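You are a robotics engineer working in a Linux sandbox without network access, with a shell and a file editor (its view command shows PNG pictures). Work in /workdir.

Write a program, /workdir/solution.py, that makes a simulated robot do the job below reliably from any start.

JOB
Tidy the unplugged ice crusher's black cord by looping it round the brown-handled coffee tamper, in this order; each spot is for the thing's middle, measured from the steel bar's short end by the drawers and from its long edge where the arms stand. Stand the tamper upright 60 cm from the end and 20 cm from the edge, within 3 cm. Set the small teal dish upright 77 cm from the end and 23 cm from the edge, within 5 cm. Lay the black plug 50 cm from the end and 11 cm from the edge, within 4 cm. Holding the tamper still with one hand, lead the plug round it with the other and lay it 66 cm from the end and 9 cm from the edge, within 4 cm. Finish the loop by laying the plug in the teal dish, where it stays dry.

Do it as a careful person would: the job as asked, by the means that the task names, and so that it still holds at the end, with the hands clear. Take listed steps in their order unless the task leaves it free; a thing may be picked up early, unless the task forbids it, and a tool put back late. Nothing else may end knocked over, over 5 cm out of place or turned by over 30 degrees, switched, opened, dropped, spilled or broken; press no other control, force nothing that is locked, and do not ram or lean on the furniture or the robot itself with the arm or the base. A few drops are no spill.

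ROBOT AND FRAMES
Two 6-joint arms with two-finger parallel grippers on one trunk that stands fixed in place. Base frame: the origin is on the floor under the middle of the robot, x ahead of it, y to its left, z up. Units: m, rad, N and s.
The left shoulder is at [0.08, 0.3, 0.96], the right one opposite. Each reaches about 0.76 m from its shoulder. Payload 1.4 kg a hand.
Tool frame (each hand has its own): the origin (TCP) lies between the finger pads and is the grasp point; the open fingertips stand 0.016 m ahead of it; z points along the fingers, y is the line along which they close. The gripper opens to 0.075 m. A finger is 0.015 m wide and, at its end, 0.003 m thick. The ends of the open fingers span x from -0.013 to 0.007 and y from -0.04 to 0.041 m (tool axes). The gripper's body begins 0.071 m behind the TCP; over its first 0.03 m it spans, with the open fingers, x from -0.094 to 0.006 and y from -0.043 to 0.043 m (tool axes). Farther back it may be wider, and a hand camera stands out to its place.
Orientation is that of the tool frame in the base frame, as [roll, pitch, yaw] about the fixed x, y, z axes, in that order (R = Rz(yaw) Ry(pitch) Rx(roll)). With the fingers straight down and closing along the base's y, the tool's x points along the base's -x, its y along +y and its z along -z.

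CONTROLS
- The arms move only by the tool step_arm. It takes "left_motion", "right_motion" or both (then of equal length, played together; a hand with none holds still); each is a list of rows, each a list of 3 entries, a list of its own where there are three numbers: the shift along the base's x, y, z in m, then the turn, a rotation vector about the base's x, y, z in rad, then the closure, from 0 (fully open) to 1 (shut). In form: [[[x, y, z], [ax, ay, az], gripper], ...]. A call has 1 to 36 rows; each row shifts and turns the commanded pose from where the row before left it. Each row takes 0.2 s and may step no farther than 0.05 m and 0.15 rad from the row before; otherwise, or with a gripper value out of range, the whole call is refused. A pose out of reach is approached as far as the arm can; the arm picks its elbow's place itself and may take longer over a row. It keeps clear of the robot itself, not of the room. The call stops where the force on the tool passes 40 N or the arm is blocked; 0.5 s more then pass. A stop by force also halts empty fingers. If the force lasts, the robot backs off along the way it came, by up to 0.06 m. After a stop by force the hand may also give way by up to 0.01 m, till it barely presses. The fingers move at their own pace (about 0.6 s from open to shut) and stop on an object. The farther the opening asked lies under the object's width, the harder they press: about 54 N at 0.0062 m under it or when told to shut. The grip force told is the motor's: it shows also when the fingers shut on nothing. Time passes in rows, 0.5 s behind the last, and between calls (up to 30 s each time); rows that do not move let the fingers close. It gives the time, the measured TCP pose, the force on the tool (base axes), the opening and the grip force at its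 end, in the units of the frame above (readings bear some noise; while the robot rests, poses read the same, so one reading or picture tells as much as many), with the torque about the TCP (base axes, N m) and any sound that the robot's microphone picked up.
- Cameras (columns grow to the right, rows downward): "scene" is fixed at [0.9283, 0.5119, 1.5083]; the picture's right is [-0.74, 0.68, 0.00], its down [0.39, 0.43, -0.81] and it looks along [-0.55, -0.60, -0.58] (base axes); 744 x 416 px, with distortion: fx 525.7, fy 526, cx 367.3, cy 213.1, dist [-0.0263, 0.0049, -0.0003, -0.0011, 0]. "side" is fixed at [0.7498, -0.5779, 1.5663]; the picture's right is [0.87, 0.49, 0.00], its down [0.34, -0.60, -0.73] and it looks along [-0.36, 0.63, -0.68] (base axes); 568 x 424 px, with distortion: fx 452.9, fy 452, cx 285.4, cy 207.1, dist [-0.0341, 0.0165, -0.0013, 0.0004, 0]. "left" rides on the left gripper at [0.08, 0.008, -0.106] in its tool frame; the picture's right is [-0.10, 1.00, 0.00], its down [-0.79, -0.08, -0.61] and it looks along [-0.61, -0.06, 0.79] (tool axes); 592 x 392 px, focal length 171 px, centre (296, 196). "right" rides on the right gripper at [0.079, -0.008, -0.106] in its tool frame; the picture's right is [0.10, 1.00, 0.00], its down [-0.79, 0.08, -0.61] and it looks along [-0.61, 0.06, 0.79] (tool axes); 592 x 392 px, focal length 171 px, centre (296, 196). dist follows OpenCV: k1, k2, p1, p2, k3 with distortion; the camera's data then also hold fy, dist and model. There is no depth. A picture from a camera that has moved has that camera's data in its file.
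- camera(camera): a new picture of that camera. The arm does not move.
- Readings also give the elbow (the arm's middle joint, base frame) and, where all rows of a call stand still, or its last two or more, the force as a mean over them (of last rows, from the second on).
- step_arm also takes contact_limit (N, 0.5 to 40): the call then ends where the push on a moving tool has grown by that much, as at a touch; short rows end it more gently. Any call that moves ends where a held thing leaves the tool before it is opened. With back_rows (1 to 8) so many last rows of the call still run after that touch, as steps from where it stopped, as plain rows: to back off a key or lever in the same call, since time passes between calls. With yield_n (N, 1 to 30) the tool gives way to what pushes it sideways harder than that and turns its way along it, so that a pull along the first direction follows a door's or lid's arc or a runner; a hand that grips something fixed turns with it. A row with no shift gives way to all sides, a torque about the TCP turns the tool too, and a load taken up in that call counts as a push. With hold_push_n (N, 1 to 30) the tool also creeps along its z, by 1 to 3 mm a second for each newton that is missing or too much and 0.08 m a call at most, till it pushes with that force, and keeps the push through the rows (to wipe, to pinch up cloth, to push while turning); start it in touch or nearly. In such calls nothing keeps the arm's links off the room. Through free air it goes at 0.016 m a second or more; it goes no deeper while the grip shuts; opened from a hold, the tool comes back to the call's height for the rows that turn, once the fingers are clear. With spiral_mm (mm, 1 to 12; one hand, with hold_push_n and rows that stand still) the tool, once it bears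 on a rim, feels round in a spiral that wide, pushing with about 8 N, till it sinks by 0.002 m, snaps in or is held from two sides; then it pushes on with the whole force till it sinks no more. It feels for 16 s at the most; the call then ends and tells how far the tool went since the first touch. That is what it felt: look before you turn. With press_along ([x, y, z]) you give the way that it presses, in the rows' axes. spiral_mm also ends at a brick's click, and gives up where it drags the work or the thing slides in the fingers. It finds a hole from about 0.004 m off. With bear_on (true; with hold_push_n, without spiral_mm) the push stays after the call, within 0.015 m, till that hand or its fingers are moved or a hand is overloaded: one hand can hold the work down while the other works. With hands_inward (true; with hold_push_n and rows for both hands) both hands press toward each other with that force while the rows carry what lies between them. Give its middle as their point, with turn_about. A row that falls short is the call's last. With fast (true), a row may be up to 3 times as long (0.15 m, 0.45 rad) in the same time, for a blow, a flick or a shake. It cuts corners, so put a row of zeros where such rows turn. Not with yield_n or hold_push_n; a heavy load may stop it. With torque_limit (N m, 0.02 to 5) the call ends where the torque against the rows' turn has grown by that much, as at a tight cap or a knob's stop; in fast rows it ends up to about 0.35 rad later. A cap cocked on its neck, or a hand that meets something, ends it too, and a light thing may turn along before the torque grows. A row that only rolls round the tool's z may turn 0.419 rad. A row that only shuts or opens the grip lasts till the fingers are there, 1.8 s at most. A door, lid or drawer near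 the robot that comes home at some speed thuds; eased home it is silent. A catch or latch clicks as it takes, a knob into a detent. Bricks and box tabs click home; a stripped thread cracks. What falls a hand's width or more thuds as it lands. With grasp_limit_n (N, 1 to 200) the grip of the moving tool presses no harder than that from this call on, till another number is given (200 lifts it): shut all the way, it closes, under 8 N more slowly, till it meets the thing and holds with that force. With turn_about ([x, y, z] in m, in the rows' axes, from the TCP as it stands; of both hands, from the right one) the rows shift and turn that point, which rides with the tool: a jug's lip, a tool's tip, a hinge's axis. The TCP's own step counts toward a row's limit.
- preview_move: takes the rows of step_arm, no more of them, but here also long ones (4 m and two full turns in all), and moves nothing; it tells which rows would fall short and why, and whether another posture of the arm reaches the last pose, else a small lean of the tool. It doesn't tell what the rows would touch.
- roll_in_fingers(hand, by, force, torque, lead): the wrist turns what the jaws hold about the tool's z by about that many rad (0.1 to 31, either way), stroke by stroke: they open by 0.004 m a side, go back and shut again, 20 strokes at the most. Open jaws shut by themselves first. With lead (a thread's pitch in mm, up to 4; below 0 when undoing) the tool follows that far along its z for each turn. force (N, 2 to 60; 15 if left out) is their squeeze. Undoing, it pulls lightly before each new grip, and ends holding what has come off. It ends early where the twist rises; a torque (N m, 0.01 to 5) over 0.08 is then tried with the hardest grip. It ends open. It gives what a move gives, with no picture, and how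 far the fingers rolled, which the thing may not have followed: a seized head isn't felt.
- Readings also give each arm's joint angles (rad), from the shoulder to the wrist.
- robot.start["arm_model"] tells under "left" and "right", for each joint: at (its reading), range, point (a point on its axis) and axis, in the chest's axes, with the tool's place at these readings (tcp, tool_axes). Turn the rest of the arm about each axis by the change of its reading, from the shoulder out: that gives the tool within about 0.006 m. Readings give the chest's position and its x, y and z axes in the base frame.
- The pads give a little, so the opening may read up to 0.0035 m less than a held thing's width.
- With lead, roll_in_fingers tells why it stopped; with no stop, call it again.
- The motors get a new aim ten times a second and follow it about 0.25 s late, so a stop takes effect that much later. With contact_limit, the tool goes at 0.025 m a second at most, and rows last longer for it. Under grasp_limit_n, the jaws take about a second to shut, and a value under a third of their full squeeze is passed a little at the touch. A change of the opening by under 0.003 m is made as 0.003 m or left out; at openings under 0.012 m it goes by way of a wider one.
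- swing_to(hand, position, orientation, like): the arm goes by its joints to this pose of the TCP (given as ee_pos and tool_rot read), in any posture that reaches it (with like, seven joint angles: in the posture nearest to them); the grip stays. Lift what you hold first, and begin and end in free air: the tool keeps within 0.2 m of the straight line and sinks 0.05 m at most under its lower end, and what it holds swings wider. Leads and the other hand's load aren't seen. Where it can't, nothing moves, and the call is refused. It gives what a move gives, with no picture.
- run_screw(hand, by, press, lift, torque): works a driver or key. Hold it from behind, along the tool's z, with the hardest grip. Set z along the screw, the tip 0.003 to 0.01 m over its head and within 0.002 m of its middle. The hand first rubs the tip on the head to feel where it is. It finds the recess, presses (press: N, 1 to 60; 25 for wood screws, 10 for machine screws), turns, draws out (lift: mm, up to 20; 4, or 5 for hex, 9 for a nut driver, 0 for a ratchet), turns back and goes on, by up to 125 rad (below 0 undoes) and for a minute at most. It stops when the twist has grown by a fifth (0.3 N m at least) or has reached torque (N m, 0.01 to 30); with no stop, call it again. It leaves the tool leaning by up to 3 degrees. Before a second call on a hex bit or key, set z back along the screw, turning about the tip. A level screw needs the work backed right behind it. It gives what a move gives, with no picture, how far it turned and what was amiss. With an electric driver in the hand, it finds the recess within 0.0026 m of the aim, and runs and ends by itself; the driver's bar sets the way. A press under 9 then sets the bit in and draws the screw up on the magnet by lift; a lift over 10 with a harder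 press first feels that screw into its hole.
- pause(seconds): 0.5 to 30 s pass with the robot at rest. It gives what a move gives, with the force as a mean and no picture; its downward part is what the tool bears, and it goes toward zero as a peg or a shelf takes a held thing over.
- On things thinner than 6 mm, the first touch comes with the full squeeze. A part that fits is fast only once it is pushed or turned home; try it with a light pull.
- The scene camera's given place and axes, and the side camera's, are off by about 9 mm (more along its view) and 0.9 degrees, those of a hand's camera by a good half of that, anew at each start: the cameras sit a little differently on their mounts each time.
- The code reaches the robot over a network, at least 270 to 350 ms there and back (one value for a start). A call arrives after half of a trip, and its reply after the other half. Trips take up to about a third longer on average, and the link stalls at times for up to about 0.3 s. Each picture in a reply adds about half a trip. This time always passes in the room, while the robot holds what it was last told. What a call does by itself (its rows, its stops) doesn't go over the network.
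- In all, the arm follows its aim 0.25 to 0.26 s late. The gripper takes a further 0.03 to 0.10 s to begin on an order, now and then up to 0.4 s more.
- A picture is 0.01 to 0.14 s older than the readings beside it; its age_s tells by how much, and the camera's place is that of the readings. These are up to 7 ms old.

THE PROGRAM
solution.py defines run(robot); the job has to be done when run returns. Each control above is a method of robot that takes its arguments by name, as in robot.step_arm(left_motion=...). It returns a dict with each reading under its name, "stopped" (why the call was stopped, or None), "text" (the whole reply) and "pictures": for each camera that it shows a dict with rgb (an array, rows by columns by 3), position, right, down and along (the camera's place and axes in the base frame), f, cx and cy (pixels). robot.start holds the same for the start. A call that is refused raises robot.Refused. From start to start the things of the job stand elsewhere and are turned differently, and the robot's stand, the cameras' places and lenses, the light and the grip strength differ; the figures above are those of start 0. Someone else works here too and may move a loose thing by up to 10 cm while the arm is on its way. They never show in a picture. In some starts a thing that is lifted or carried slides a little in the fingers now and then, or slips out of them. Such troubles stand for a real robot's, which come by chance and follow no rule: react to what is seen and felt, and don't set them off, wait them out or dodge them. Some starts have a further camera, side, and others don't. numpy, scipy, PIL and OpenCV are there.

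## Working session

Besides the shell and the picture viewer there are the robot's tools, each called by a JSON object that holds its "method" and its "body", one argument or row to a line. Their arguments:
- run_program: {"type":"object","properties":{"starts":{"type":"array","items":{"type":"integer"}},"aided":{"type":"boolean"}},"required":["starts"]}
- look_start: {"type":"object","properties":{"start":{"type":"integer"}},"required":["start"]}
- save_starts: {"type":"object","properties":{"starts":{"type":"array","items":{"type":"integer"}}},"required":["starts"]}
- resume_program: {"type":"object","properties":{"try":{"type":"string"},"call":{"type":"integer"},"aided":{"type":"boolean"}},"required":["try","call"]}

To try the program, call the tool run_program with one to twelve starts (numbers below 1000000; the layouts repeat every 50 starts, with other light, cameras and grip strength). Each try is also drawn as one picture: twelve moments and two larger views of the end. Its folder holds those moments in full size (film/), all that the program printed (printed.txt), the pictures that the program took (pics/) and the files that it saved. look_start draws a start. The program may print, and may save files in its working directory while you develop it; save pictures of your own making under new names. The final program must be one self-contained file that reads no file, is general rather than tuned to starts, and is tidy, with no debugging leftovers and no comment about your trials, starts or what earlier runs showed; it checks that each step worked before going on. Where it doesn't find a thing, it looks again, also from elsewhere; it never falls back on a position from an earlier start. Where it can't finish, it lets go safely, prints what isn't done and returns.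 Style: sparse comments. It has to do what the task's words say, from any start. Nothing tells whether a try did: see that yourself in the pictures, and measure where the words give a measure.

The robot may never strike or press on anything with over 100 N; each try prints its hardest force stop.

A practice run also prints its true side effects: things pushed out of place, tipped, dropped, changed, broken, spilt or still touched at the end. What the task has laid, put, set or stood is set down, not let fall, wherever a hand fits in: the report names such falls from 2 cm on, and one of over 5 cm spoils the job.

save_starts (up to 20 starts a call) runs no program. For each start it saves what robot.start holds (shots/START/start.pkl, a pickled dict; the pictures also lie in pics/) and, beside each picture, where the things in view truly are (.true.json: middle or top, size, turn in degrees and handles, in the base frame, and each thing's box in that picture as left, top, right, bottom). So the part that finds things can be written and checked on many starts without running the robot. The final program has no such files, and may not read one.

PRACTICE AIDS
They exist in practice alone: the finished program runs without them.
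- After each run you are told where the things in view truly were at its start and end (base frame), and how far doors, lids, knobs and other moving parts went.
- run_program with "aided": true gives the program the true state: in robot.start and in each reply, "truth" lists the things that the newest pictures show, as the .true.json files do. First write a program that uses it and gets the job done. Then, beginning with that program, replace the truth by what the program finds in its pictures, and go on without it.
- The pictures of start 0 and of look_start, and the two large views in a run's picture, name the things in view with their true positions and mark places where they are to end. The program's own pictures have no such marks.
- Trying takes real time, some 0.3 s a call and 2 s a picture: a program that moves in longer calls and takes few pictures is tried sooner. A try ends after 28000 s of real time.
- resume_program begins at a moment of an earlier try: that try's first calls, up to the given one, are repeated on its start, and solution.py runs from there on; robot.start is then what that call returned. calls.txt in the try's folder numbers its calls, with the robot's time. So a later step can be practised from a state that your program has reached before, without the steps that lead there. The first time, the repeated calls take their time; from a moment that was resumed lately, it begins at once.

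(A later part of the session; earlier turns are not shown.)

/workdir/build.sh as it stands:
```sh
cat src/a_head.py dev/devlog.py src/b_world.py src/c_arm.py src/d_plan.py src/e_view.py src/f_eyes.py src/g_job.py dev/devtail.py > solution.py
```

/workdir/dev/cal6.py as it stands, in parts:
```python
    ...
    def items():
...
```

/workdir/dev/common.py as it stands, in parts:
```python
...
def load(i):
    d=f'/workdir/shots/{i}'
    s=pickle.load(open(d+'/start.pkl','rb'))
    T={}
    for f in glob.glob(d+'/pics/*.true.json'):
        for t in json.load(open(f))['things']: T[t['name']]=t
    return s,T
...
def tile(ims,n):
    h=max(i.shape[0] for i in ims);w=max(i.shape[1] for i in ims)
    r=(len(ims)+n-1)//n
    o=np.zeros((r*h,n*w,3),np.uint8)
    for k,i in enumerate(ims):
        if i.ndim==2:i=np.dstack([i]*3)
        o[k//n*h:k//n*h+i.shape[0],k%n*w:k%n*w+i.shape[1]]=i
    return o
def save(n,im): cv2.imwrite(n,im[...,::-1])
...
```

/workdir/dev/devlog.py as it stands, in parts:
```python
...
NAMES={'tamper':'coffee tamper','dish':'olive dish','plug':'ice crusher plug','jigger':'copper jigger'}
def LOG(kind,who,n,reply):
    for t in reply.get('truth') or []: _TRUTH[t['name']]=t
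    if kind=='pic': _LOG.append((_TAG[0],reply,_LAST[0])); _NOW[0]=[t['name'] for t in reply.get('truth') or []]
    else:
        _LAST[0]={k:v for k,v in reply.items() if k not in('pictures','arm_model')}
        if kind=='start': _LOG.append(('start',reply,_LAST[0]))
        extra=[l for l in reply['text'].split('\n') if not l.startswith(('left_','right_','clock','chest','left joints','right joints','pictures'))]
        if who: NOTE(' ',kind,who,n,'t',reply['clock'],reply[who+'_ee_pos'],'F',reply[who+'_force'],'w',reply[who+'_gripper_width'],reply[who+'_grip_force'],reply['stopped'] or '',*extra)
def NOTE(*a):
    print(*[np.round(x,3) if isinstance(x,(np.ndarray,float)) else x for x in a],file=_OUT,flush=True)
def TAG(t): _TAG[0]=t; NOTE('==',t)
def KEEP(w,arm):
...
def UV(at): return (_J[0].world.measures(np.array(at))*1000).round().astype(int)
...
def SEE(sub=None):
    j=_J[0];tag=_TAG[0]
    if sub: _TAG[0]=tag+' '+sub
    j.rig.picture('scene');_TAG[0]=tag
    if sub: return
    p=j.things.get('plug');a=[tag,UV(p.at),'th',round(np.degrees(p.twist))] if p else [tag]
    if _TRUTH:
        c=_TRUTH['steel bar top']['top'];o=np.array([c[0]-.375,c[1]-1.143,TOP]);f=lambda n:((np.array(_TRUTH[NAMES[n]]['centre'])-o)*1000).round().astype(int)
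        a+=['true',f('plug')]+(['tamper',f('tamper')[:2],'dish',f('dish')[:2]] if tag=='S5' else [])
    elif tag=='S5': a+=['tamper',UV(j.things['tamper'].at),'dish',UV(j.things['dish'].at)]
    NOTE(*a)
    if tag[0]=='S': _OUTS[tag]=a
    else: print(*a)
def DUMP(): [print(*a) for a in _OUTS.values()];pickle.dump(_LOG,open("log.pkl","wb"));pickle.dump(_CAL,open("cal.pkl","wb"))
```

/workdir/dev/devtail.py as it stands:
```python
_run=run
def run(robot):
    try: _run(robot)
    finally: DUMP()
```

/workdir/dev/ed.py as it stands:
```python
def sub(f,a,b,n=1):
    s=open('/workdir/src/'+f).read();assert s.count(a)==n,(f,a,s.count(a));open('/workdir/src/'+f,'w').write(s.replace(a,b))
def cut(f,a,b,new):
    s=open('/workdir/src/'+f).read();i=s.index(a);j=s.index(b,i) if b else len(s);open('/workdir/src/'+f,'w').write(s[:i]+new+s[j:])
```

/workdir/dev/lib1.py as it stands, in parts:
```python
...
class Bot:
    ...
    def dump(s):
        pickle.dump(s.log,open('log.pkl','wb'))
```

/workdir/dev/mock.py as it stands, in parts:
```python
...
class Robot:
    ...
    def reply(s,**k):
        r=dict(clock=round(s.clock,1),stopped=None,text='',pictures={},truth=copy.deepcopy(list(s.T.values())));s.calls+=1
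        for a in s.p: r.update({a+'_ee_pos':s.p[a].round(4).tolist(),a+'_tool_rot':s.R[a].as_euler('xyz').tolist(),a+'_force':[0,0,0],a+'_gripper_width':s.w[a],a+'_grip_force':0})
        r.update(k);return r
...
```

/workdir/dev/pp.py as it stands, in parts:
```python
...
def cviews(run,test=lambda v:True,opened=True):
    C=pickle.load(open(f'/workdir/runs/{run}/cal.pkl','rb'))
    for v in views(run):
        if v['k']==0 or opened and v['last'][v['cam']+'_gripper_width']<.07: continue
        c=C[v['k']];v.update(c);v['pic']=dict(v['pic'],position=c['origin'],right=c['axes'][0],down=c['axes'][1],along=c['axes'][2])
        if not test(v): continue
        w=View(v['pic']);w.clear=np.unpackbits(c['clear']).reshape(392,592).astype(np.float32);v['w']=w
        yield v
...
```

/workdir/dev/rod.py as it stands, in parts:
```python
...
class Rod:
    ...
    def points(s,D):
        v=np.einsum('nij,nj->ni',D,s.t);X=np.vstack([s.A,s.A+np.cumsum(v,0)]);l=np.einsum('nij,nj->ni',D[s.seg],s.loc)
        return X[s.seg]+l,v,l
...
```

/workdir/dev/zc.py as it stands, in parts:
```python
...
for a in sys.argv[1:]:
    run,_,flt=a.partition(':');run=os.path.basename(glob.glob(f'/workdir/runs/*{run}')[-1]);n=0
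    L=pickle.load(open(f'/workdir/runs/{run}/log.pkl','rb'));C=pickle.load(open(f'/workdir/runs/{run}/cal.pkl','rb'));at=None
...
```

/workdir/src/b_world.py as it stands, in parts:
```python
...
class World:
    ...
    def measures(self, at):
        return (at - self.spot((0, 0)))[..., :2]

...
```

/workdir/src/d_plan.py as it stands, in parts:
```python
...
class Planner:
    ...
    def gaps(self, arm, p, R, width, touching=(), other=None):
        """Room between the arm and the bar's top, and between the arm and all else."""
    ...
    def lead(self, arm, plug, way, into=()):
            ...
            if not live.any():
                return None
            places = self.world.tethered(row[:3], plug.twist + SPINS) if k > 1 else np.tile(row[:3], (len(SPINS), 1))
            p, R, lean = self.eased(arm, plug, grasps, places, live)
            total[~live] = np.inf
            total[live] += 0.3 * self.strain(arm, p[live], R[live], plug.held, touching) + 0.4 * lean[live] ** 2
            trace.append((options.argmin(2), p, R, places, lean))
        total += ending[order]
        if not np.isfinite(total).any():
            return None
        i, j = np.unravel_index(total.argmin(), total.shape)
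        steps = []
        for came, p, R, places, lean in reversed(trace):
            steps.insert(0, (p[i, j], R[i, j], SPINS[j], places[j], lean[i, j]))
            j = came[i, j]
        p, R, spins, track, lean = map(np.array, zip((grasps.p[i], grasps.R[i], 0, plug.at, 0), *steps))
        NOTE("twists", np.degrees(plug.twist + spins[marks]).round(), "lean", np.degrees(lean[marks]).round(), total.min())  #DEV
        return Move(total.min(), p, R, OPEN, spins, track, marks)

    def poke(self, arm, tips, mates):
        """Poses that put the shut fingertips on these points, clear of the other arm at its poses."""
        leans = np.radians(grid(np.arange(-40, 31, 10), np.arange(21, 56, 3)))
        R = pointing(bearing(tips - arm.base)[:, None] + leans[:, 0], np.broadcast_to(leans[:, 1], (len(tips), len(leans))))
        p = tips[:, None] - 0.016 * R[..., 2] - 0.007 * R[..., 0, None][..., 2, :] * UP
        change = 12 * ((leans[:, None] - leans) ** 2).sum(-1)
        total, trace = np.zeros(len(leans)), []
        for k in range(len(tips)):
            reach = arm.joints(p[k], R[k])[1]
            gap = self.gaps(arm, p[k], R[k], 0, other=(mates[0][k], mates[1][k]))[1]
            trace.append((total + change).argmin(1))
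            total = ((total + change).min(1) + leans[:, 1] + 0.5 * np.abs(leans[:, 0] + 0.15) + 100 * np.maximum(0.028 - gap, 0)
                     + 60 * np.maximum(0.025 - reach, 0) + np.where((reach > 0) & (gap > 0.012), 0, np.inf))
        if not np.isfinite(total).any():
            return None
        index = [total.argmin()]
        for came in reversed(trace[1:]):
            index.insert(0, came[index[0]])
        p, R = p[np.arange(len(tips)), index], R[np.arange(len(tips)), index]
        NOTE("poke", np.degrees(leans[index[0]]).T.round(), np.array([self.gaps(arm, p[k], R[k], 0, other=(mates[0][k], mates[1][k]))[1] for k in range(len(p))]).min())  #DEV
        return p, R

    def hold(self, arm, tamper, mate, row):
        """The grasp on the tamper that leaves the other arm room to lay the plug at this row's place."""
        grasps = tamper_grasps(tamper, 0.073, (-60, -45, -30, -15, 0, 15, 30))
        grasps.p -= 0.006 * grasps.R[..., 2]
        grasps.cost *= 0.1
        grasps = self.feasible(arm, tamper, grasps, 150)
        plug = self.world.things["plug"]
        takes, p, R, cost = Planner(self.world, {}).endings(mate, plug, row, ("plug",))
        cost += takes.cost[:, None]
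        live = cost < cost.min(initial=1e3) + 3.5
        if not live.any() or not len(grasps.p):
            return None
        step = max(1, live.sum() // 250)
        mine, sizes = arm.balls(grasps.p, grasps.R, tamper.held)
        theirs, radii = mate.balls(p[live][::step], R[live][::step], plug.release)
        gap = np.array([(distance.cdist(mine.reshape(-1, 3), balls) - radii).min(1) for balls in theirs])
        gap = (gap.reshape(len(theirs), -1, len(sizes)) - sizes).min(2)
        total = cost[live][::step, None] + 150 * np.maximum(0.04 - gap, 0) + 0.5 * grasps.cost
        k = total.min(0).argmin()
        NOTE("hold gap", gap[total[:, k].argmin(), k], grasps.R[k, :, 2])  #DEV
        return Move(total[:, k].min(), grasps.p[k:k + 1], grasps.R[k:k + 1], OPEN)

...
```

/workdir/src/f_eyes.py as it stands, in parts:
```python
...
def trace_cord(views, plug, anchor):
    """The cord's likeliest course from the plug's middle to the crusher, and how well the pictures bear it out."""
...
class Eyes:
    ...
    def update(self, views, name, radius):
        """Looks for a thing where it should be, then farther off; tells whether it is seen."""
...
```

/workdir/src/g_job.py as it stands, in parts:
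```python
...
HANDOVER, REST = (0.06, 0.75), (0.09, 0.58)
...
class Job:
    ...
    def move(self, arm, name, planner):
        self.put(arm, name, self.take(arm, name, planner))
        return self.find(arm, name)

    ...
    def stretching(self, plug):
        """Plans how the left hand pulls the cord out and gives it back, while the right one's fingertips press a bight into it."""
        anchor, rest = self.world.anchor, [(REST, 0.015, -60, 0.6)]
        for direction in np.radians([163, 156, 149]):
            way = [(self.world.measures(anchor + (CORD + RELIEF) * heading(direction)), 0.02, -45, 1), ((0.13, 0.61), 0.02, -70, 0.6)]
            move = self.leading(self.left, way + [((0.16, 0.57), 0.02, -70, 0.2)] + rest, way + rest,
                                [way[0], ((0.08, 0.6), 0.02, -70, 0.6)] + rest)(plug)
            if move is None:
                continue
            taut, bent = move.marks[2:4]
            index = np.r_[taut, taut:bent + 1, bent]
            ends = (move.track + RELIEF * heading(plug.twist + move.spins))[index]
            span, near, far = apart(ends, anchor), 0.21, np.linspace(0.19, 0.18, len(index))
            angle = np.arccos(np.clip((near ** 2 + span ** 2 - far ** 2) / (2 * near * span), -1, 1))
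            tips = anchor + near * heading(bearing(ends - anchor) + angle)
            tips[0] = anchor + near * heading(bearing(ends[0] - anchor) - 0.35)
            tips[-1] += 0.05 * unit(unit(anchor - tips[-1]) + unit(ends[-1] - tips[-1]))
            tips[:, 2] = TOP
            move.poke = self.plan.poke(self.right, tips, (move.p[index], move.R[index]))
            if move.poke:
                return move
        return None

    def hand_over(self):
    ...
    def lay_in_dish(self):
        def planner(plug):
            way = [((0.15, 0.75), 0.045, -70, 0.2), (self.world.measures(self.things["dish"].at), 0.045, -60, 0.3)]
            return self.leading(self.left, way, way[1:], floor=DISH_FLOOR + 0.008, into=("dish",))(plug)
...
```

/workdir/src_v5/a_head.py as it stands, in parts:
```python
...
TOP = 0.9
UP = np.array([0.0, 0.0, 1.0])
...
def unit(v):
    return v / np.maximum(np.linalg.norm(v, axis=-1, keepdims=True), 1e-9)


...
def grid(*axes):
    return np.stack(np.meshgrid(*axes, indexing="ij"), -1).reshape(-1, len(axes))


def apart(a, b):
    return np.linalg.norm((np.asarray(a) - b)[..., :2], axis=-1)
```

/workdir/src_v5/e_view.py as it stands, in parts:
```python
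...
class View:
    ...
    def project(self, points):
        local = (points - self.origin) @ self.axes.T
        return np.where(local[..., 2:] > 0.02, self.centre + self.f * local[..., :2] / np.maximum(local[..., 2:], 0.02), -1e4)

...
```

```bash
cd /workdir/dev; S=256 python3 sc.py 206:S5 208:S5 209:S5 211:S5 214:S5 215:S5 218:S5 219:S5 221:S5 222:S5; grep -B6 -A4 -i "stopped\|force passed\|40 N" ../runs/028_start215/notes.txt | cut -c1-260 | head -40
```

```text
   lag [ 0.002  0.005 -0.006]
  step left 3 t 139.3 [0.3182, -0.0982, 0.9621] F [-2.4, 6.3, -3.8] w 0.055 57.4 
   lag [0.006 0.006 0.001]
  step left 1 t 140.3 [0.3138, -0.1046, 0.9601] F [-0.3, 3.9, -2.9] w 0.055 57.8 
  step right 3 t 146.6 [0.3262, -0.3502, 1.1175] F [1.0, -0.2, 0.3] w 0.0 0.0 
  step right 12 t 149.9 [0.5497, -0.0874, 1.0044] F [-8.3, -4.8, -4.0] w 0.0 0.1 
  step right 5 t 151.8 [0.5313, -0.0947, 0.9332] F [13.6, 6.2, 2.5] w 0.0 0.0 stopped in row 5 (right hand): the force on the tool passed its limit at 40 N (the readings are from after the stop); the commanded pose is now the measured one stops so far: 1, the 
  step right 4 t 153.3 [0.5491, -0.0874, 0.9299] F [8.6, 4.2, 4.2] w 0.0 0.1  stops so far: 1, the hardest at 40 N
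over 0.015
  step right 2 t 154.5 [0.5496, -0.088, 0.9438] F [-11.4, -4.6, -4.3] w 0.0 0.1  stops so far: 1, the hardest at 40 N
  step right 32 t 161.8 [0.5471, -0.3369, 0.9419] F [-6.2, 0.7, -2.2] w 0.0 0.1  stops so far: 1, the hardest at 40 N
  step left 32 t 161.8 [0.5155, -0.1412, 0.9567] F [0.5, -1.2, 0.6] w 0.044 53.9  stops so far: 1, the hardest at 40 N
lag [-0.001  0.003 -0.001] [-0.011 -0.002 -0.007] None
  step right 5 t 164.0 [0.5699, -0.2935, 0.9521] F [-9.6, -0.8, -3.1] w 0.0 0.0  stops so far: 1, the hardest at 40 N
  step right 3 t 165.4 [0.57, -0.2933, 0.9522] F [-7.5, -1.0, -1.9] w 0.0 0.1  stops so far: 1, the hardest at 40 N
  step right 9 t 168.1 [0.5553, -0.2919, 1.0461] F [12.9, -0.3, 6.0] w 0.0 0.1  stops so far: 1, the hardest at 40 N
  step right 3 t 170.1 [0.5544, -0.2914, 1.049] F [-2.9, 0.0, -3.6] w 0.075 0.0  stops so far: 1, the hardest at 40 N
  step right 8 t 172.5 [0.3204, -0.3455, 1.1186] F [3.3, 0.8, 3.6] w 0.075 0.1  stops so far: 1, the hardest at 40 N
  step left 5 t 174.3 [0.548, -0.1648, 0.969] F [-10.0, 8.6, -1.5] w 0.044 53.2  stops so far: 1, the hardest at 40 N
   lag [0.    0.003 0.004]
  step left 5 t 176.1 [0.5458, -0.1739, 0.9527] F [14.0, -11.2, 2.1] w 0.044 54.1  stops so far: 1, the hardest at 40 N
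   lag [ 0.003  0.003 -0.012]
  step left 5 t 177.9 [0.5142, -0.1692, 0.9512] F [9.5, -8.4, 0.7] w 0.044 54.2  stops so far: 1, the hardest at 40 N
   lag [ 0.003  0.004 -0.01 ]
  step left 2 t 179.1 [0.4912, -0.1686, 0.9508] F [8.0, -7.4, 0.6] w 0.044 53.7  stops so far: 1, the hardest at 40 N
   lag [ 0.005  0.001 -0.008]
  step left 1 t 180.2 [0.4874, -0.1696, 0.9576] F [9.9, -8.8, 0.7] w 0.044 53.9  stops so far: 1, the hardest at 40 N
  step left 3 t 181.6 [0.4857, -0.1693, 0.9547] F [-9.9, 11.1, -4.2] w 0.044 54.1  stops so far: 1, the hardest at 40 N
  step left 2 t 182.8 [0.4863, -0.1697, 0.948] F [1.2, -0.5, 1.0] w 0.044 54.0  stops so far: 1, the hardest at 40 N
  step left 3 t 184.8 [0.4885, -0.1713, 0.9479] F [-5.1, 4.7, -1.1] w 0.068 0.2  stops so far: 1, the hardest at 40 N
  step left 5 t 186.7 [0.47, -0.1525, 0.9944] F [6.0, -5.5, 2.1] w 0.068 0.0  stops so far: 1, the hardest at 40 N
  step left 3 t 188.2 [0.468, -0.1504, 0.9929] F [-1.3, -0.1, -2.6] w 0.075 0.1  stops so far: 1, the hardest at 40 N
saw 24 plug 0.46 [ 90 579] was [ 89 581] -74 err [ 3. -2.]
  step left 16 t 194.1 [0.3274, 0.3471, 1.1119] F [-0.2, -1.8, -3.5] w 0.075 0.0  stops so far: 1, the hardest at 40 N
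  step right 6 t 196.3 [0.5045, -0.3281, 1.0905] F [-8.2, 1.4, -7.6] w 0.075 0.0  stops so far: 1, the hardest at 40 N
  step right 4 t 198.7 [0.4736, -0.2028, 1.0664] F [5.2, 2.0, 3.6] w 0.075 0.0  stops so far: 1, the hardest at 40 N
saw 26 plug 0.49 [ 87 578] was [ 90 579] -83 err [ 0. -3.]
cord 0.64 -84 plug -83
saw 26 plug 0.49 [ 87 578] was None -83 err [ 0. -3.]
bend [ 87 578] th -83 true [ 85 582  21]
```

View /workdir/view/m.png

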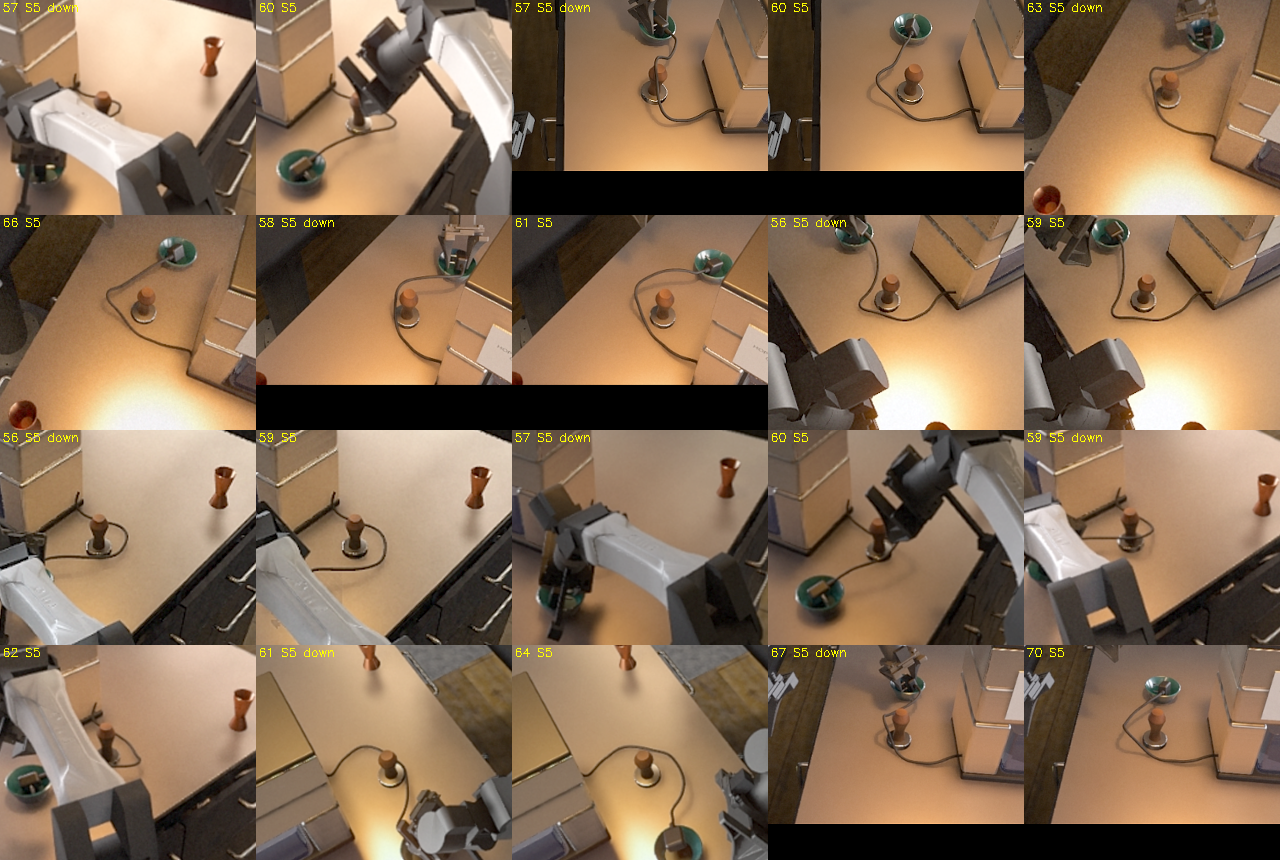

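```bash
cd /workdir/dev; grep "poke" ../runs/028_start2*/notes.txt | cut -c12-90; cat > s1.py <<'E'
from pp import *
ims=[]
for run in sorted(glob.glob('/workdir/runs/028*')):
    L=pickle.load(open(f'{run}/log.pkl','rb'))
    for k,e in enumerate(L):
        if e[0]=='S5 down': print(run[-3:],[(np.round(t['centre'],3),t.get('size')) for t in e[1].get('truth') or [] if 'cord' in t['name']])
        if '215' in run and e[0] in('bend taut','bend push'):
            ims.append(e[1]['pictures']['scene']['rgb']);print({k:v for k,v in e[2].items() if 'joint' in k or 'elbow' in k})
            if 'side' in L[0][1]['pictures']: print('side')
save('/workdir/view/m.png',tile(ims,2))
E
python3 s1.py
```

```text
_start206/notes.txt:poke [-10.  21.] 0.025
_start206/notes.txt:poke [-10.  21.] 0.025
_start208/notes.txt:poke [-10.  39.] 0.025
_start208/notes.txt:poke [-10.  39.] 0.025
_start209/notes.txt:poke [-10.  21.] 0.028
_start209/notes.txt:poke [-10.  21.] 0.028
_start209/notes.txt:poke [-10.  21.] 0.028
_start211/notes.txt:poke [-10.  21.] 0.026
_start211/notes.txt:poke [-10.  21.] 0.026
_start214/notes.txt:poke [-10.  30.] 0.033
_start214/notes.txt:poke [-10.  30.] 0.033
_start215/notes.txt:poke [-10.  21.] 0.013
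_start215/notes.txt:poke [-10.  21.] 0.013
_start218/notes.txt:poke [-10.  27.] 0.027
_start218/notes.txt:poke [-10.  27.] 0.027
_start219/notes.txt:poke [-10.  33.] 0.025
_start219/notes.txt:poke [-10.  33.] 0.025
_start221/notes.txt:poke [-10.  36.] 0.025
_start221/notes.txt:poke [-10.  36.] 0.025
_start222/notes.txt:poke [-10.  21.] 0.026
_start222/notes.txt:poke [-10.  21.] 0.026
206 [(array([ 0.594, -0.09 ,  0.933]), None)]
208 [(array([ 0.65 , -0.042,  0.949]), None)]
209 [(array([ 0.585, -0.084,  0.935]), None)]
211 [(array([ 0.591, -0.077,  0.947]), None)]
214 [(array([ 0.632, -0.087,  0.917]), None)]
{'left_joint angles': [0.986, 0.335, 0.0, 1.616, 0.675, 1.761, 1.569], 'left_elbow': [0.1189, 0.2111, 1.2088], 'right_joint angles': [-0.176, -0.255, 0.0, 1.545, 1.253, 1.6, 0.051], 'right_elbow': [0.014, -0.2919, 1.2149], "left joints allow a turn about the tool's z of": [3.665, -0.349]}
side
{'left_joint angles': [0.696, 0.894, 0.0, 0.864, 0.606, 1.532, 1.148], 'left_elbow': [0.233, 0.1547, 1.1251], 'right_joint angles': [-0.07, 0.602, 0.0, 1.213, 0.873, 1.646, 0.222], 'right_elbow': [0.2291, -0.3121, 1.178], "left joints allow a turn about the tool's z of": [3.316, -0.873], "right joints allow a turn about the tool's z of": [1.745, -2.269]}
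side
215 [(array([ 0.626, -0.146,  0.922]), None)]
218 [(array([ 0.599, -0.081,  0.951]), None)]
219 [(array([ 0.639, -0.044,  0.929]), None)]
221 [(array([ 0.636, -0.05 ,  0.917]), None)]
222 [(array([ 0.584, -0.086,  0.937]), None)]
```

View /workdir/view/m.png

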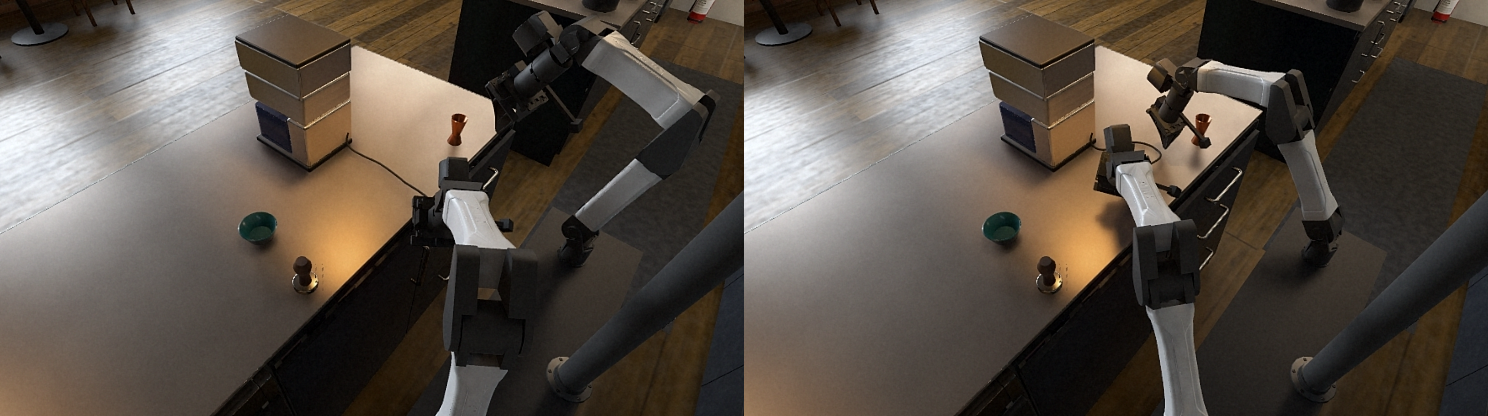

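```bash
cd /workdir; cat > dev/e3.py <<'E'
from ed import *
s=open('/workdir/dev/devlog.py').read()
s=s.replace("def TAG(t): _TAG[0]=t; NOTE('==',t)","""_N=[0]
class _P(pickle.Pickler):
    def persistent_id(s,o):
        if isinstance(o,type) and globals().get(o.__name__) is o and o.__module__==__name__: return o.__name__
        if o is _J[0].rig.robot: return 'robot'
def TAG(t):
    _TAG[0]=t; NOTE('==',t,'call',_N[0])
    if t in('park','hand0','hand1','bend','S3','S4','S5'):
        for c in _J[0].eyes.cameras.values(): c.fingers=[np.mean(c.fingers,0)]*len(c.fingers)
        _P(open(f'state_{t}_{_N[0]}.pkl','wb')).dump((_J[0],_TRUTH))""")
s=s.replace("def LOG(kind,who,n,reply):\n","def LOG(kind,who,n,reply):\n    _N[0]+=kind!='start' and not(kind=='step' and _LAST[0] and _LAST[0]['text']==reply['text'])\n")
s=s.replace("    if sub: return\n","    if sub=='down' and tag=='S5' and _TRUTH: print('arch',UV(_TRUTH['ice crusher cord']['centre']),round(2000*(_TRUTH['ice crusher cord']['centre'][2]-TOP)))\n    if sub: return\n")
open('/workdir/dev/devlog.py','w').write(s)
open('/workdir/dev/devtail.py','w').write('''_run=run
def _resume(robot):
    import json,glob
    spec=json.load(open('/workdir/dev/resume.json'))
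    class U(pickle.Unpickler):
        def persistent_load(s,n): return robot if n=='robot' else globals()[n]
    job,truth=U(open(spec['state'],'rb')).load();_J[0]=job;_TRUTH.update(truth);_TAG[0]=spec['state'].split('_')[-2];LOG('start',None,0,robot.start)
    try: exec(spec['code'],globals(),dict(job=job))
    except Trouble as t: print('Stopped:',t)
def run(robot):
    try: (_resume if robot.start['clock']>0 else _run)(robot)
    finally: DUMP()
''')
open('/workdir/dev/rs.py','w').write('''# rs.py RUN TAG CODE: prepare a resume
import sys,glob,json
f=sorted(glob.glob(f'/workdir/runs/*{sys.argv[1]}/state_{sys.argv[2]}_*.pkl'))[int(sys.argv[4]) if len(sys.argv)>4 else -1];json.dump(dict(state=f,code=sys.argv[3]),open('/workdir/dev/resume.json','w'));print(f)
''')
cut('g_job.py','        anchor, rest = self.world.anchor','        for direction in np.radians([163','''        anchor, rest, best = self.world.anchor, [(REST, 0.015, -60, 0.6)], (0.012, None)
''')
sub('g_job.py','''            move.poke = self.plan.poke(self.right, tips, (move.p[index], move.R[index]))
            if move.poke:
                return move
        return None
''','''            gap, move.poke = self.plan.poke(self.right, tips, (move.p[index], move.R[index]))
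            if gap > 0.022:
                return move
            best = max(best, (gap, move), key=lambda option: option[0])
        return best[1]
''')
sub('d_plan.py','''"""Poses that put the shut fingertips on these points, clear of the other arm at its poses."""''','''"""The room left to the other arm at its poses, and poses that put the shut fingertips on these points."""''')
sub('d_plan.py','''        if not np.isfinite(total).any():
            return None
        index = [total.argmin()]''','''        if not np.isfinite(total).any():
            return 0, None
        index = [total.argmin()]''')
cut('d_plan.py','        NOTE("poke"','    def hold(','''        gap = min(self.gaps(arm, p[k], R[k], 0, other=mate)[1] for k, mate in enumerate(zip(*mates)))
        NOTE("poke", np.degrees(leans[index[0]]).T.round(), gap)  #DEV
        return gap, (p, R)

''')
sub('g_job.py','way = [((0.15, 0.75), 0.045, -70, 0.2), (self.world.measures(self.things["dish"].at), 0.045, -60, 0.3)]','way = [((0.15, 0.75), 0.045, -90, 0.2), (self.world.measures(self.things["dish"].at), 0.045, -115, 1.5)]')
E
cd dev; python3 e3.py; cd ..; sh build.sh; for r in 208 218 211; do sed -n '/== S5/,$p' runs/028_start$r/notes.txt | grep "twists\|plan\|rim\|wrap"; done
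```

```text
twists [-83. -83. -73. -53. -53.] lean [0. 0. 0. 0. 0.] 1.009
plan plug left 1.009 tilt 52.0 y [ 0.993  0.119 -0.019]
rim 0.908 0.424
wrap 248.0 0.045
twists [-87. -87. -67. -57. -57.] lean [0. 0. 0. 0. 0.] 1.331
plan plug left 1.331 tilt 36.0 y [ 0.975 -0.004  0.222]
rim 0.874 0.214
twists [-67. -67. -67. -57. -57.] lean [0. 0. 0. 0. 0.] 0.832
plan plug left 0.832 tilt 44.0 y [0.921 0.39  0.018]
rim 0.805 0.342
```

{"method": "run_program", "body": {
  "starts": [258,268,265],
  "aided": true
}}

```text
start 258: the program ran to its end; ended at 507 s after 264 calls; force stops 0; side effects: none; picture: runs/029_start258/film.png
truly, at the start (base frame, m): coffee tamper middle [0.479, -0.011, 0.944], turned -62.0 degrees; steel bar top top [0.78, 0.5, 0.9], turned -90.0 degrees; olive dish middle [0.538, 0.213, 0.918], turned 11.0 degrees; ice crusher plug middle [0.61, -0.111, 0.92], turned -136.0 degrees; copper jigger middle [0.5, -0.35, 0.943], turned 90.0 degrees; spoon drawer middle [0.623, -0.35, 0.722], slid to 0.0 (shut 0.0, open 0.46); bar spoon middle [0.661, -0.32, 0.689], turned -97.0 degrees; ice crusher cord middle [0.627, -0.017, 0.912]; juice cupboard door middle [0.41, 0.189, 0.474], turned to 0.0 degrees (shut 0.0, open 105.0)
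truly, at the end (base frame, m): coffee tamper middle [0.607, -0.038, 0.944], turned -119.0 degrees; steel bar top top [0.78, 0.5, 0.9], turned -90.0 degrees; olive dish middle [0.63, 0.14, 0.918], turned 13.0 degrees; ice crusher plug middle [0.627, 0.139, 0.928], turned -96.0 degrees; copper jigger middle [0.5, -0.35, 0.943], turned 90.0 degrees; lid middle [0.515, 0.288, 0.711], turned -92.0 degrees
truly, parts that move: spoon drawer slides from 0 (shut) to 460 (open) mm: 0 at the start, 0 to 0 on the way, 0 at the end; juice cupboard door turns from 0 (shut) to 105 (open) degrees: 0 at the start, 0 to 0 on the way, 0 at the end; ice crusher hopper drawer slides from 0 (shut) to 170 (open) mm: 0 at the start, 0 to 0 on the way, 0 at the end
start [206 530] th 136 true [205 532  20]
hand0 [ 70 744] th 28 true [ 67 747  20]
bend [ 89 628] th -98 true [ 87 633  18]
arch [215 592] 64
S3 [115 495] th -65 true [113 499  18]
S4 [ 83 658] th -86 true [ 80 661  18]
S5 [228 780] th -129 true [222 782  28] tamper [202 605] dish [225 783]

start 268: the program ran to its end; ended at 491 s after 255 calls; force stops 0; side effects: none; picture: runs/029_start268/film.png
truly, at the start (base frame, m): coffee tamper middle [0.551, 0.117, 0.944], turned -170.0 degrees; steel bar top top [0.73, 0.45, 0.9], turned -90.0 degrees; olive dish middle [0.533, 0.315, 0.918], turned -118.0 degrees; ice crusher plug middle [0.632, -0.307, 0.921], turned -138.0 degrees; copper jigger middle [0.45, -0.4, 0.943], turned 90.0 degrees; ice crusher cord middle [0.58, -0.163, 0.915]; spoon drawer middle [0.573, -0.4, 0.722], slid to 0.0 (shut 0.0, open 0.46); juice carton middle [0.462, 0.328, 0.596], turned -89.0 degrees; juice carton middle [0.465, 0.238, 0.596], turned -92.0 degrees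; ice maker flap middle [0.341, 0.665, 0.671], turned to -0.0 degrees (shut 0.0, open 95.0); juice cupboard door middle [0.36, 0.139, 0.474], turned to 0.0 degrees (shut 0.0, open 105.0)
truly, at the end (base frame, m): coffee tamper middle [0.556, -0.087, 0.944], turned -170.0 degrees; steel bar top top [0.73, 0.45, 0.9], turned -90.0 degrees; olive dish middle [0.579, 0.087, 0.918], turned -117.0 degrees; ice crusher plug middle [0.579, 0.088, 0.927], turned -122.0 degrees; copper jigger middle [0.45, -0.4, 0.943], turned 90.0 degrees; ice crusher cord middle [0.567, -0.084, 0.948]; teaspoon middle [0.442, -0.275, 0.692], turned -78.0 degrees
truly, parts that move: spoon drawer slides from 0 (shut) to 460 (open) mm: 0 at the start, 0 to 0 on the way, 0 at the end; ice maker flap turns from 0 (shut) to 95 (open) degrees: -0 at the start, -0 to -0 on the way, -0 at the end; juice cupboard door turns from 0 (shut) to 105 (open) degrees: 0 at the start, 0 to 0 on the way, 0 at the end; ice crusher hopper drawer slides from 0 (shut) to 170 (open) mm: 0 at the start, 0 to 0 on the way, 0 at the end; napkin drawer slides from 0 (shut) to 460 (open) mm: 0 at the start, 0 to 0 on the way, 0 at the end
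start [280 381] th 128 true [277 386  21]
hand0 [ 66 736] th 34 true [ 65 740  21]
bend [ 87 594] th -78 true [ 84 600  18]
arch [211 606] 82
S3 [116 488] th -62 true [114 492  18]
S4 [ 77 657] th -81 true [ 73 660  18]
S5 [224 777] th -113 true [224 781  27] tamper [201 606] dish [224 780]

start 265: the program ran to its end; ended at 448 s after 238 calls; force stops 0; side effects: none; picture: runs/029_start265/film.png
truly, at the start (base frame, m): coffee tamper middle [0.454, -0.013, 0.944], turned 99.0 degrees; steel bar top top [0.78, 0.4, 0.9], turned -90.0 degrees; olive dish middle [0.664, 0.172, 0.918], turned 95.0 degrees; ice crusher plug middle [0.494, -0.329, 0.921], turned 33.0 degrees; copper jigger middle [0.5, -0.45, 0.943], turned 90.0 degrees; ice crusher cord middle [0.648, -0.334, 0.916]; spoon drawer middle [0.623, -0.45, 0.722], slid to 0.0 (shut 0.0, open 0.46); ice maker flap middle [0.391, 0.615, 0.671], turned to -0.0 degrees (shut 0.0, open 95.0)
truly, at the end (base frame, m): coffee tamper middle [0.611, -0.149, 0.944], turned 91.0 degrees; steel bar top top [0.78, 0.4, 0.9], turned -90.0 degrees; olive dish middle [0.634, 0.033, 0.918], turned 103.0 degrees; ice crusher plug middle [0.639, 0.026, 0.926], turned -23.0 degrees; copper jigger middle [0.5, -0.45, 0.943], turned 90.0 degrees; ice crusher cord middle [0.609, -0.147, 0.919]; lid middle [0.512, 0.278, 0.711], turned -89.0 degrees
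truly, parts that move: spoon drawer slides from 0 (shut) to 460 (open) mm: 0 at the start, 0 to 0 on the way, 0 at the end; ice maker flap turns from 0 (shut) to 95 (open) degrees: -0 at the start, -0 to -0 on the way, -0 at the end; ice crusher hopper drawer slides from 0 (shut) to 170 (open) mm: 0 at the start, 0 to 0 on the way, 0 at the end
start [ 90 416] th -60 true [ 89 414  21]
hand0 [ 68 742] th -70 true [ 69 738  21]
bend [ 91 586] th -72 true [ 91 582  21]
arch [211 598] 44
S3 [115 497] th -54 true [116 492  21]
S4 [ 71 654] th -74 true [ 70 650  21]
S5 [229 777] th -104 true [234 769  26] tamper [206 594] dish [229 776]
```

```bash
cd /workdir/dev; S=320 python3 sc.py 258:bend,S3,S4,S5 268:bend,S3,S4,S5 ; ls ../runs/029_start268; grep "== S5" -A12 ../runs/029_start268/notes.txt | grep -v step; wc -l ../runs/029_start268/calls.txt; grep -n "twists\|plan " ../runs/029_start268/notes.txt
```

```text
cal.pkl
calls.txt
film
film.png
log.pkl
notes.txt
pics
printed.txt
solution.py
state_S3_154.pkl
state_S4_186.pkl
state_S5_228.pkl
state_bend_77.pkl
state_hand0_36.pkl
state_park_16.pkl
== S5 call 228
twists [ -81.  -91.  -91. -111. -111.] lean [0. 0. 0. 9. 9.] 1.048
plan plug left 1.048 tilt 20.0 y [0.95  0.15  0.272]
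saw 56 plug 0.5 [ 75 658] was [ 77 657] -83 err [ 3. -0.]
   lag [ 0.001 -0.003 -0.01 ]
255 ../runs/029_start268/calls.txt
21:plan tamper left 0.0 tilt 46.0 y [0.309 0.951 0.   ]
41:twists [128.  98. -12.  -2.   8.  58.  58.] lean [ 0.  0. 35. 49. 49.  0.  0.] 18.5
42:twists [128.  98. -12.  -2.   8.  58.  58.] lean [ 0.  0. 35. 49. 49.  0.  0.] 18.5
43:plan plug right 18.5 tilt 52.0 y [-0.749  0.663 -0.01 ]
102:twists [ 34.  34. -46. -66. -66. -56. -56.] lean [ 0.  0.  0.  0. 13.  0.  0.] 0.839
105:twists [ 34.  34. -46. -66. -66. -56. -56.] lean [ 0.  0.  0.  0. 13.  0.  0.] 0.839
107:plan plug left 0.839 tilt 40.0 y [-0.597  0.802 -0.01 ]
161:plan tamper left 0.01 tilt 50.0 y [0.616 0.788 0.   ]
178:plan dish left 0.002 tilt 24.0 y [-0.791  0.457 -0.407]
196:twists [-78. -78. -68. -58. -58.] lean [0. 0. 7. 0. 0.] 1.156
197:plan plug right 1.156 tilt 12.0 y [0.955 0.212 0.208]
243:plan tamper left 1.488 tilt 66.0 y [ 0.805  0.379 -0.457]
253:twists [-62. -62. -62. -62. -72. -72.] lean [0. 0. 0. 0. 0. 0.] 1.256
254:plan plug right 1.256 tilt 20.0 y [0.819 0.462 0.342]
296:twists [ -81.  -91.  -91. -111. -111.] lean [0. 0. 0. 9. 9.] 1.048
297:plan plug left 1.048 tilt 20.0 y [0.95  0.15  0.272]
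```

View /workdir/view/m.png

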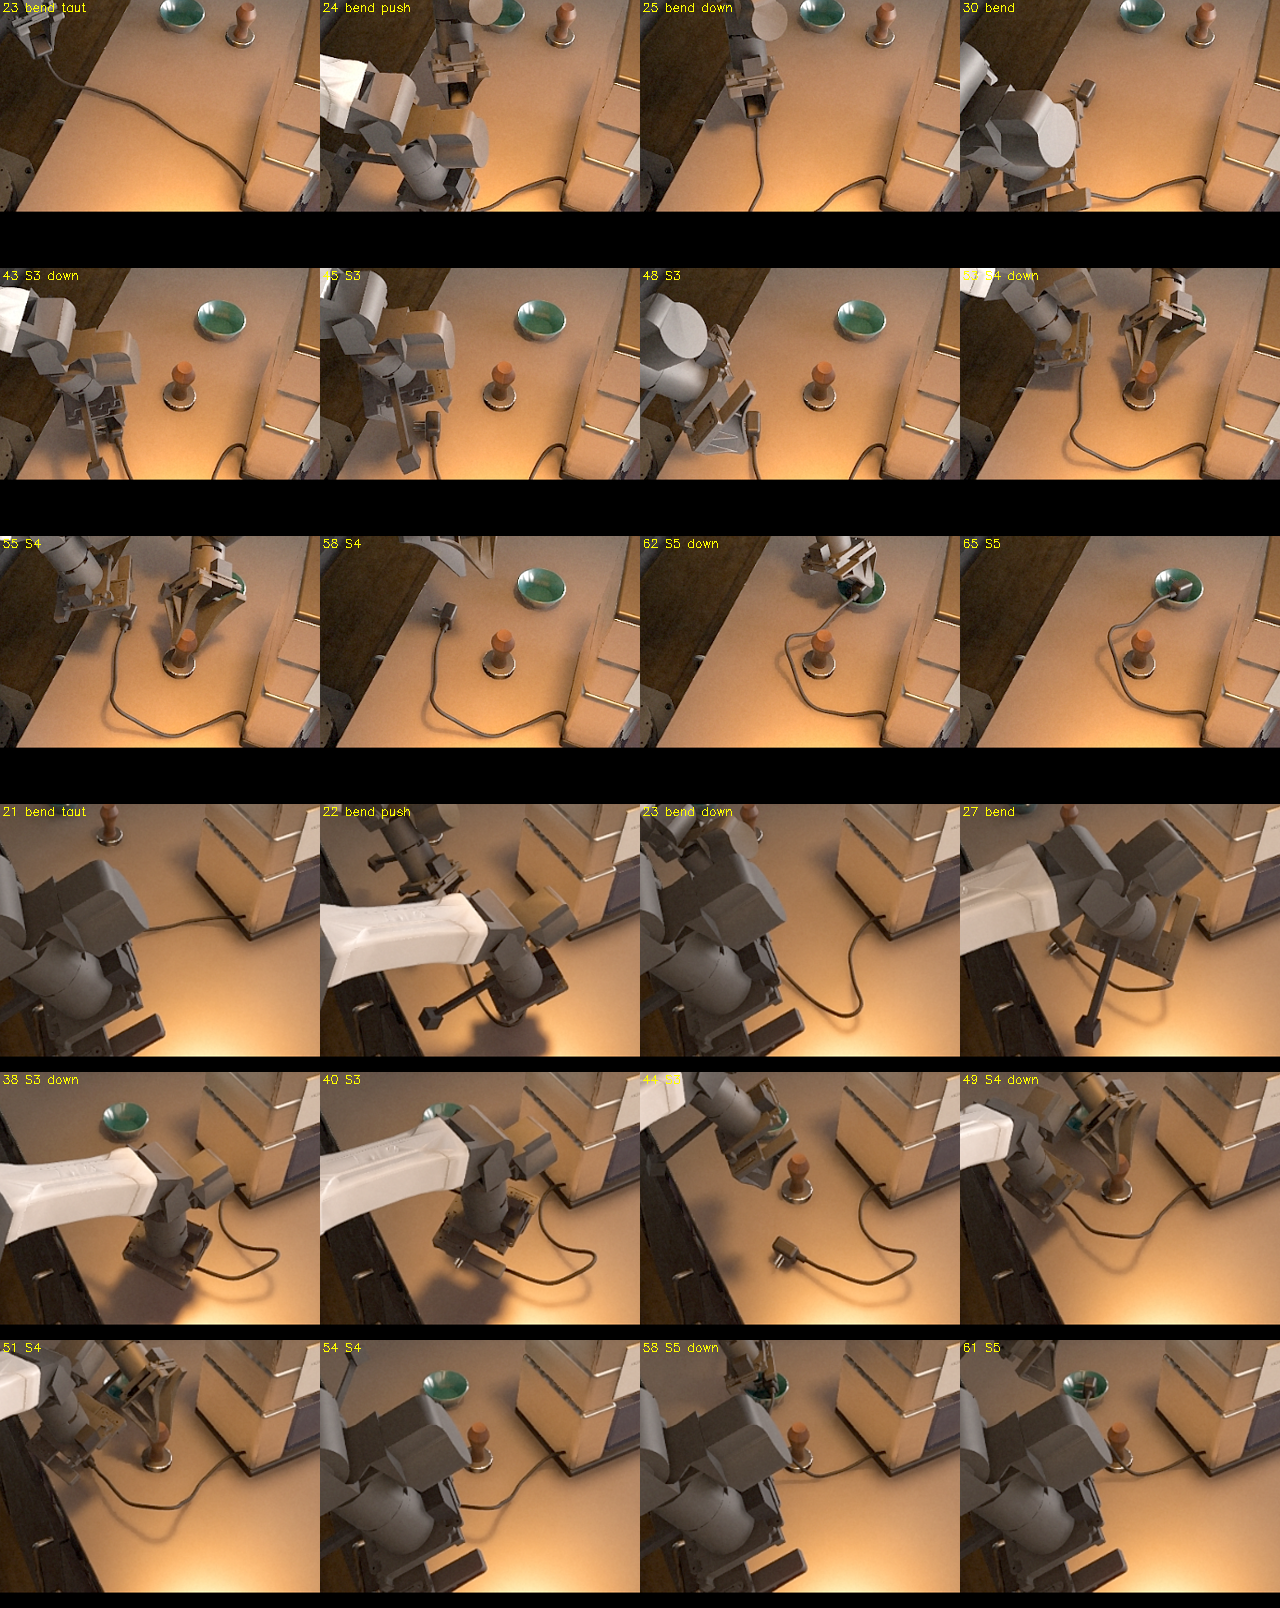

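```bash
cd /workdir/dev; cat > s4.py <<'E'
from pp import *
ims=[]
for run in sys.argv[1:]:
    run=os.path.basename(glob.glob(f'/workdir/runs/*{run}')[-1]);V=[v for v in cviews(run,lambda v:v['tag']=='S5')][-2:];T=V[-1]['T']
    c=T['steel bar top']['top'];o=np.array([c[0]-.375,c[1]-1.143,TOP]);t=np.r_[T['coffee tamper']['centre'][:2],TOP]
    course,s=trace_cord([v['w'] for v in V],np.array(T['ice crusher plug']['centre']),o+[.325,.523,.05])
    k=apart(course,t).argmin();print(run,round(s,2),'top',round(1000*(course[:,2].max()-TOP)),'near',round(1000*apart(course,t).min()),round(1000*(course[k,2]-TOP)),(1000*(course[::3,2]-TOP)).round().astype(int))
    for v in V:
        w=v['w'];at=t+[0,.05,.03];d=np.linalg.norm(at-w.origin);ray=(at-w.origin)/d;side=unit(np.cross(ray,UP));dn=np.cross(ray,side);r=.2;S=320
        g=grid(np.linspace(-r*.6,r*.6,S*3//5),np.linspace(-r,r,S));im=(255*(cv2.remap(w.rgb,w.project(at+g@np.array([dn,side])).reshape(-1,S,2).astype(np.float32),None,cv2.INTER_CUBIC)/255.)**.7).astype(np.uint8)
        cv2.putText(im,run[9:],(2,11),0,.4,(255,255,0),1);ims.append(im)
save('/workdir/view/m.png',tile(ims,4))
E
OMP_NUM_THREADS=1 python3 s4.py 268 218 211 258 208 222 209 265
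```

```text
029_start268 0.39 top 47 near 32 28 [47 35 26 27 29 20  3 12 28 38 45 40]
028_start218 0.3 top 56 near 23 2 [47 53 53 31 10  3  9  2 20 33 47 46]
028_start211 0.38 top 68 near 35 15 [41 27 20  9 15 35 60 64 67 68 57 40]
029_start258 0.37 top 70 near 38 47 [20 15 13 19 42 67 65 47 29 20 20 23]
028_start208 0.47 top 41 near 42 34 [41 17  3  3  7 25 39 36 32 35 32 29]
028_start222 0.43 top 54 near 48 3 [34 24  7  3 16 45 54 46 45 44 43 31]
028_start209 0.45 top 47 near 48 3 [47 33 14  3  3 14 20 28 35 35 32 29]
029_start265 0.52 top 43 near 61 15 [40 20  9 12 15 14 13 16 26 36 43 39]
```

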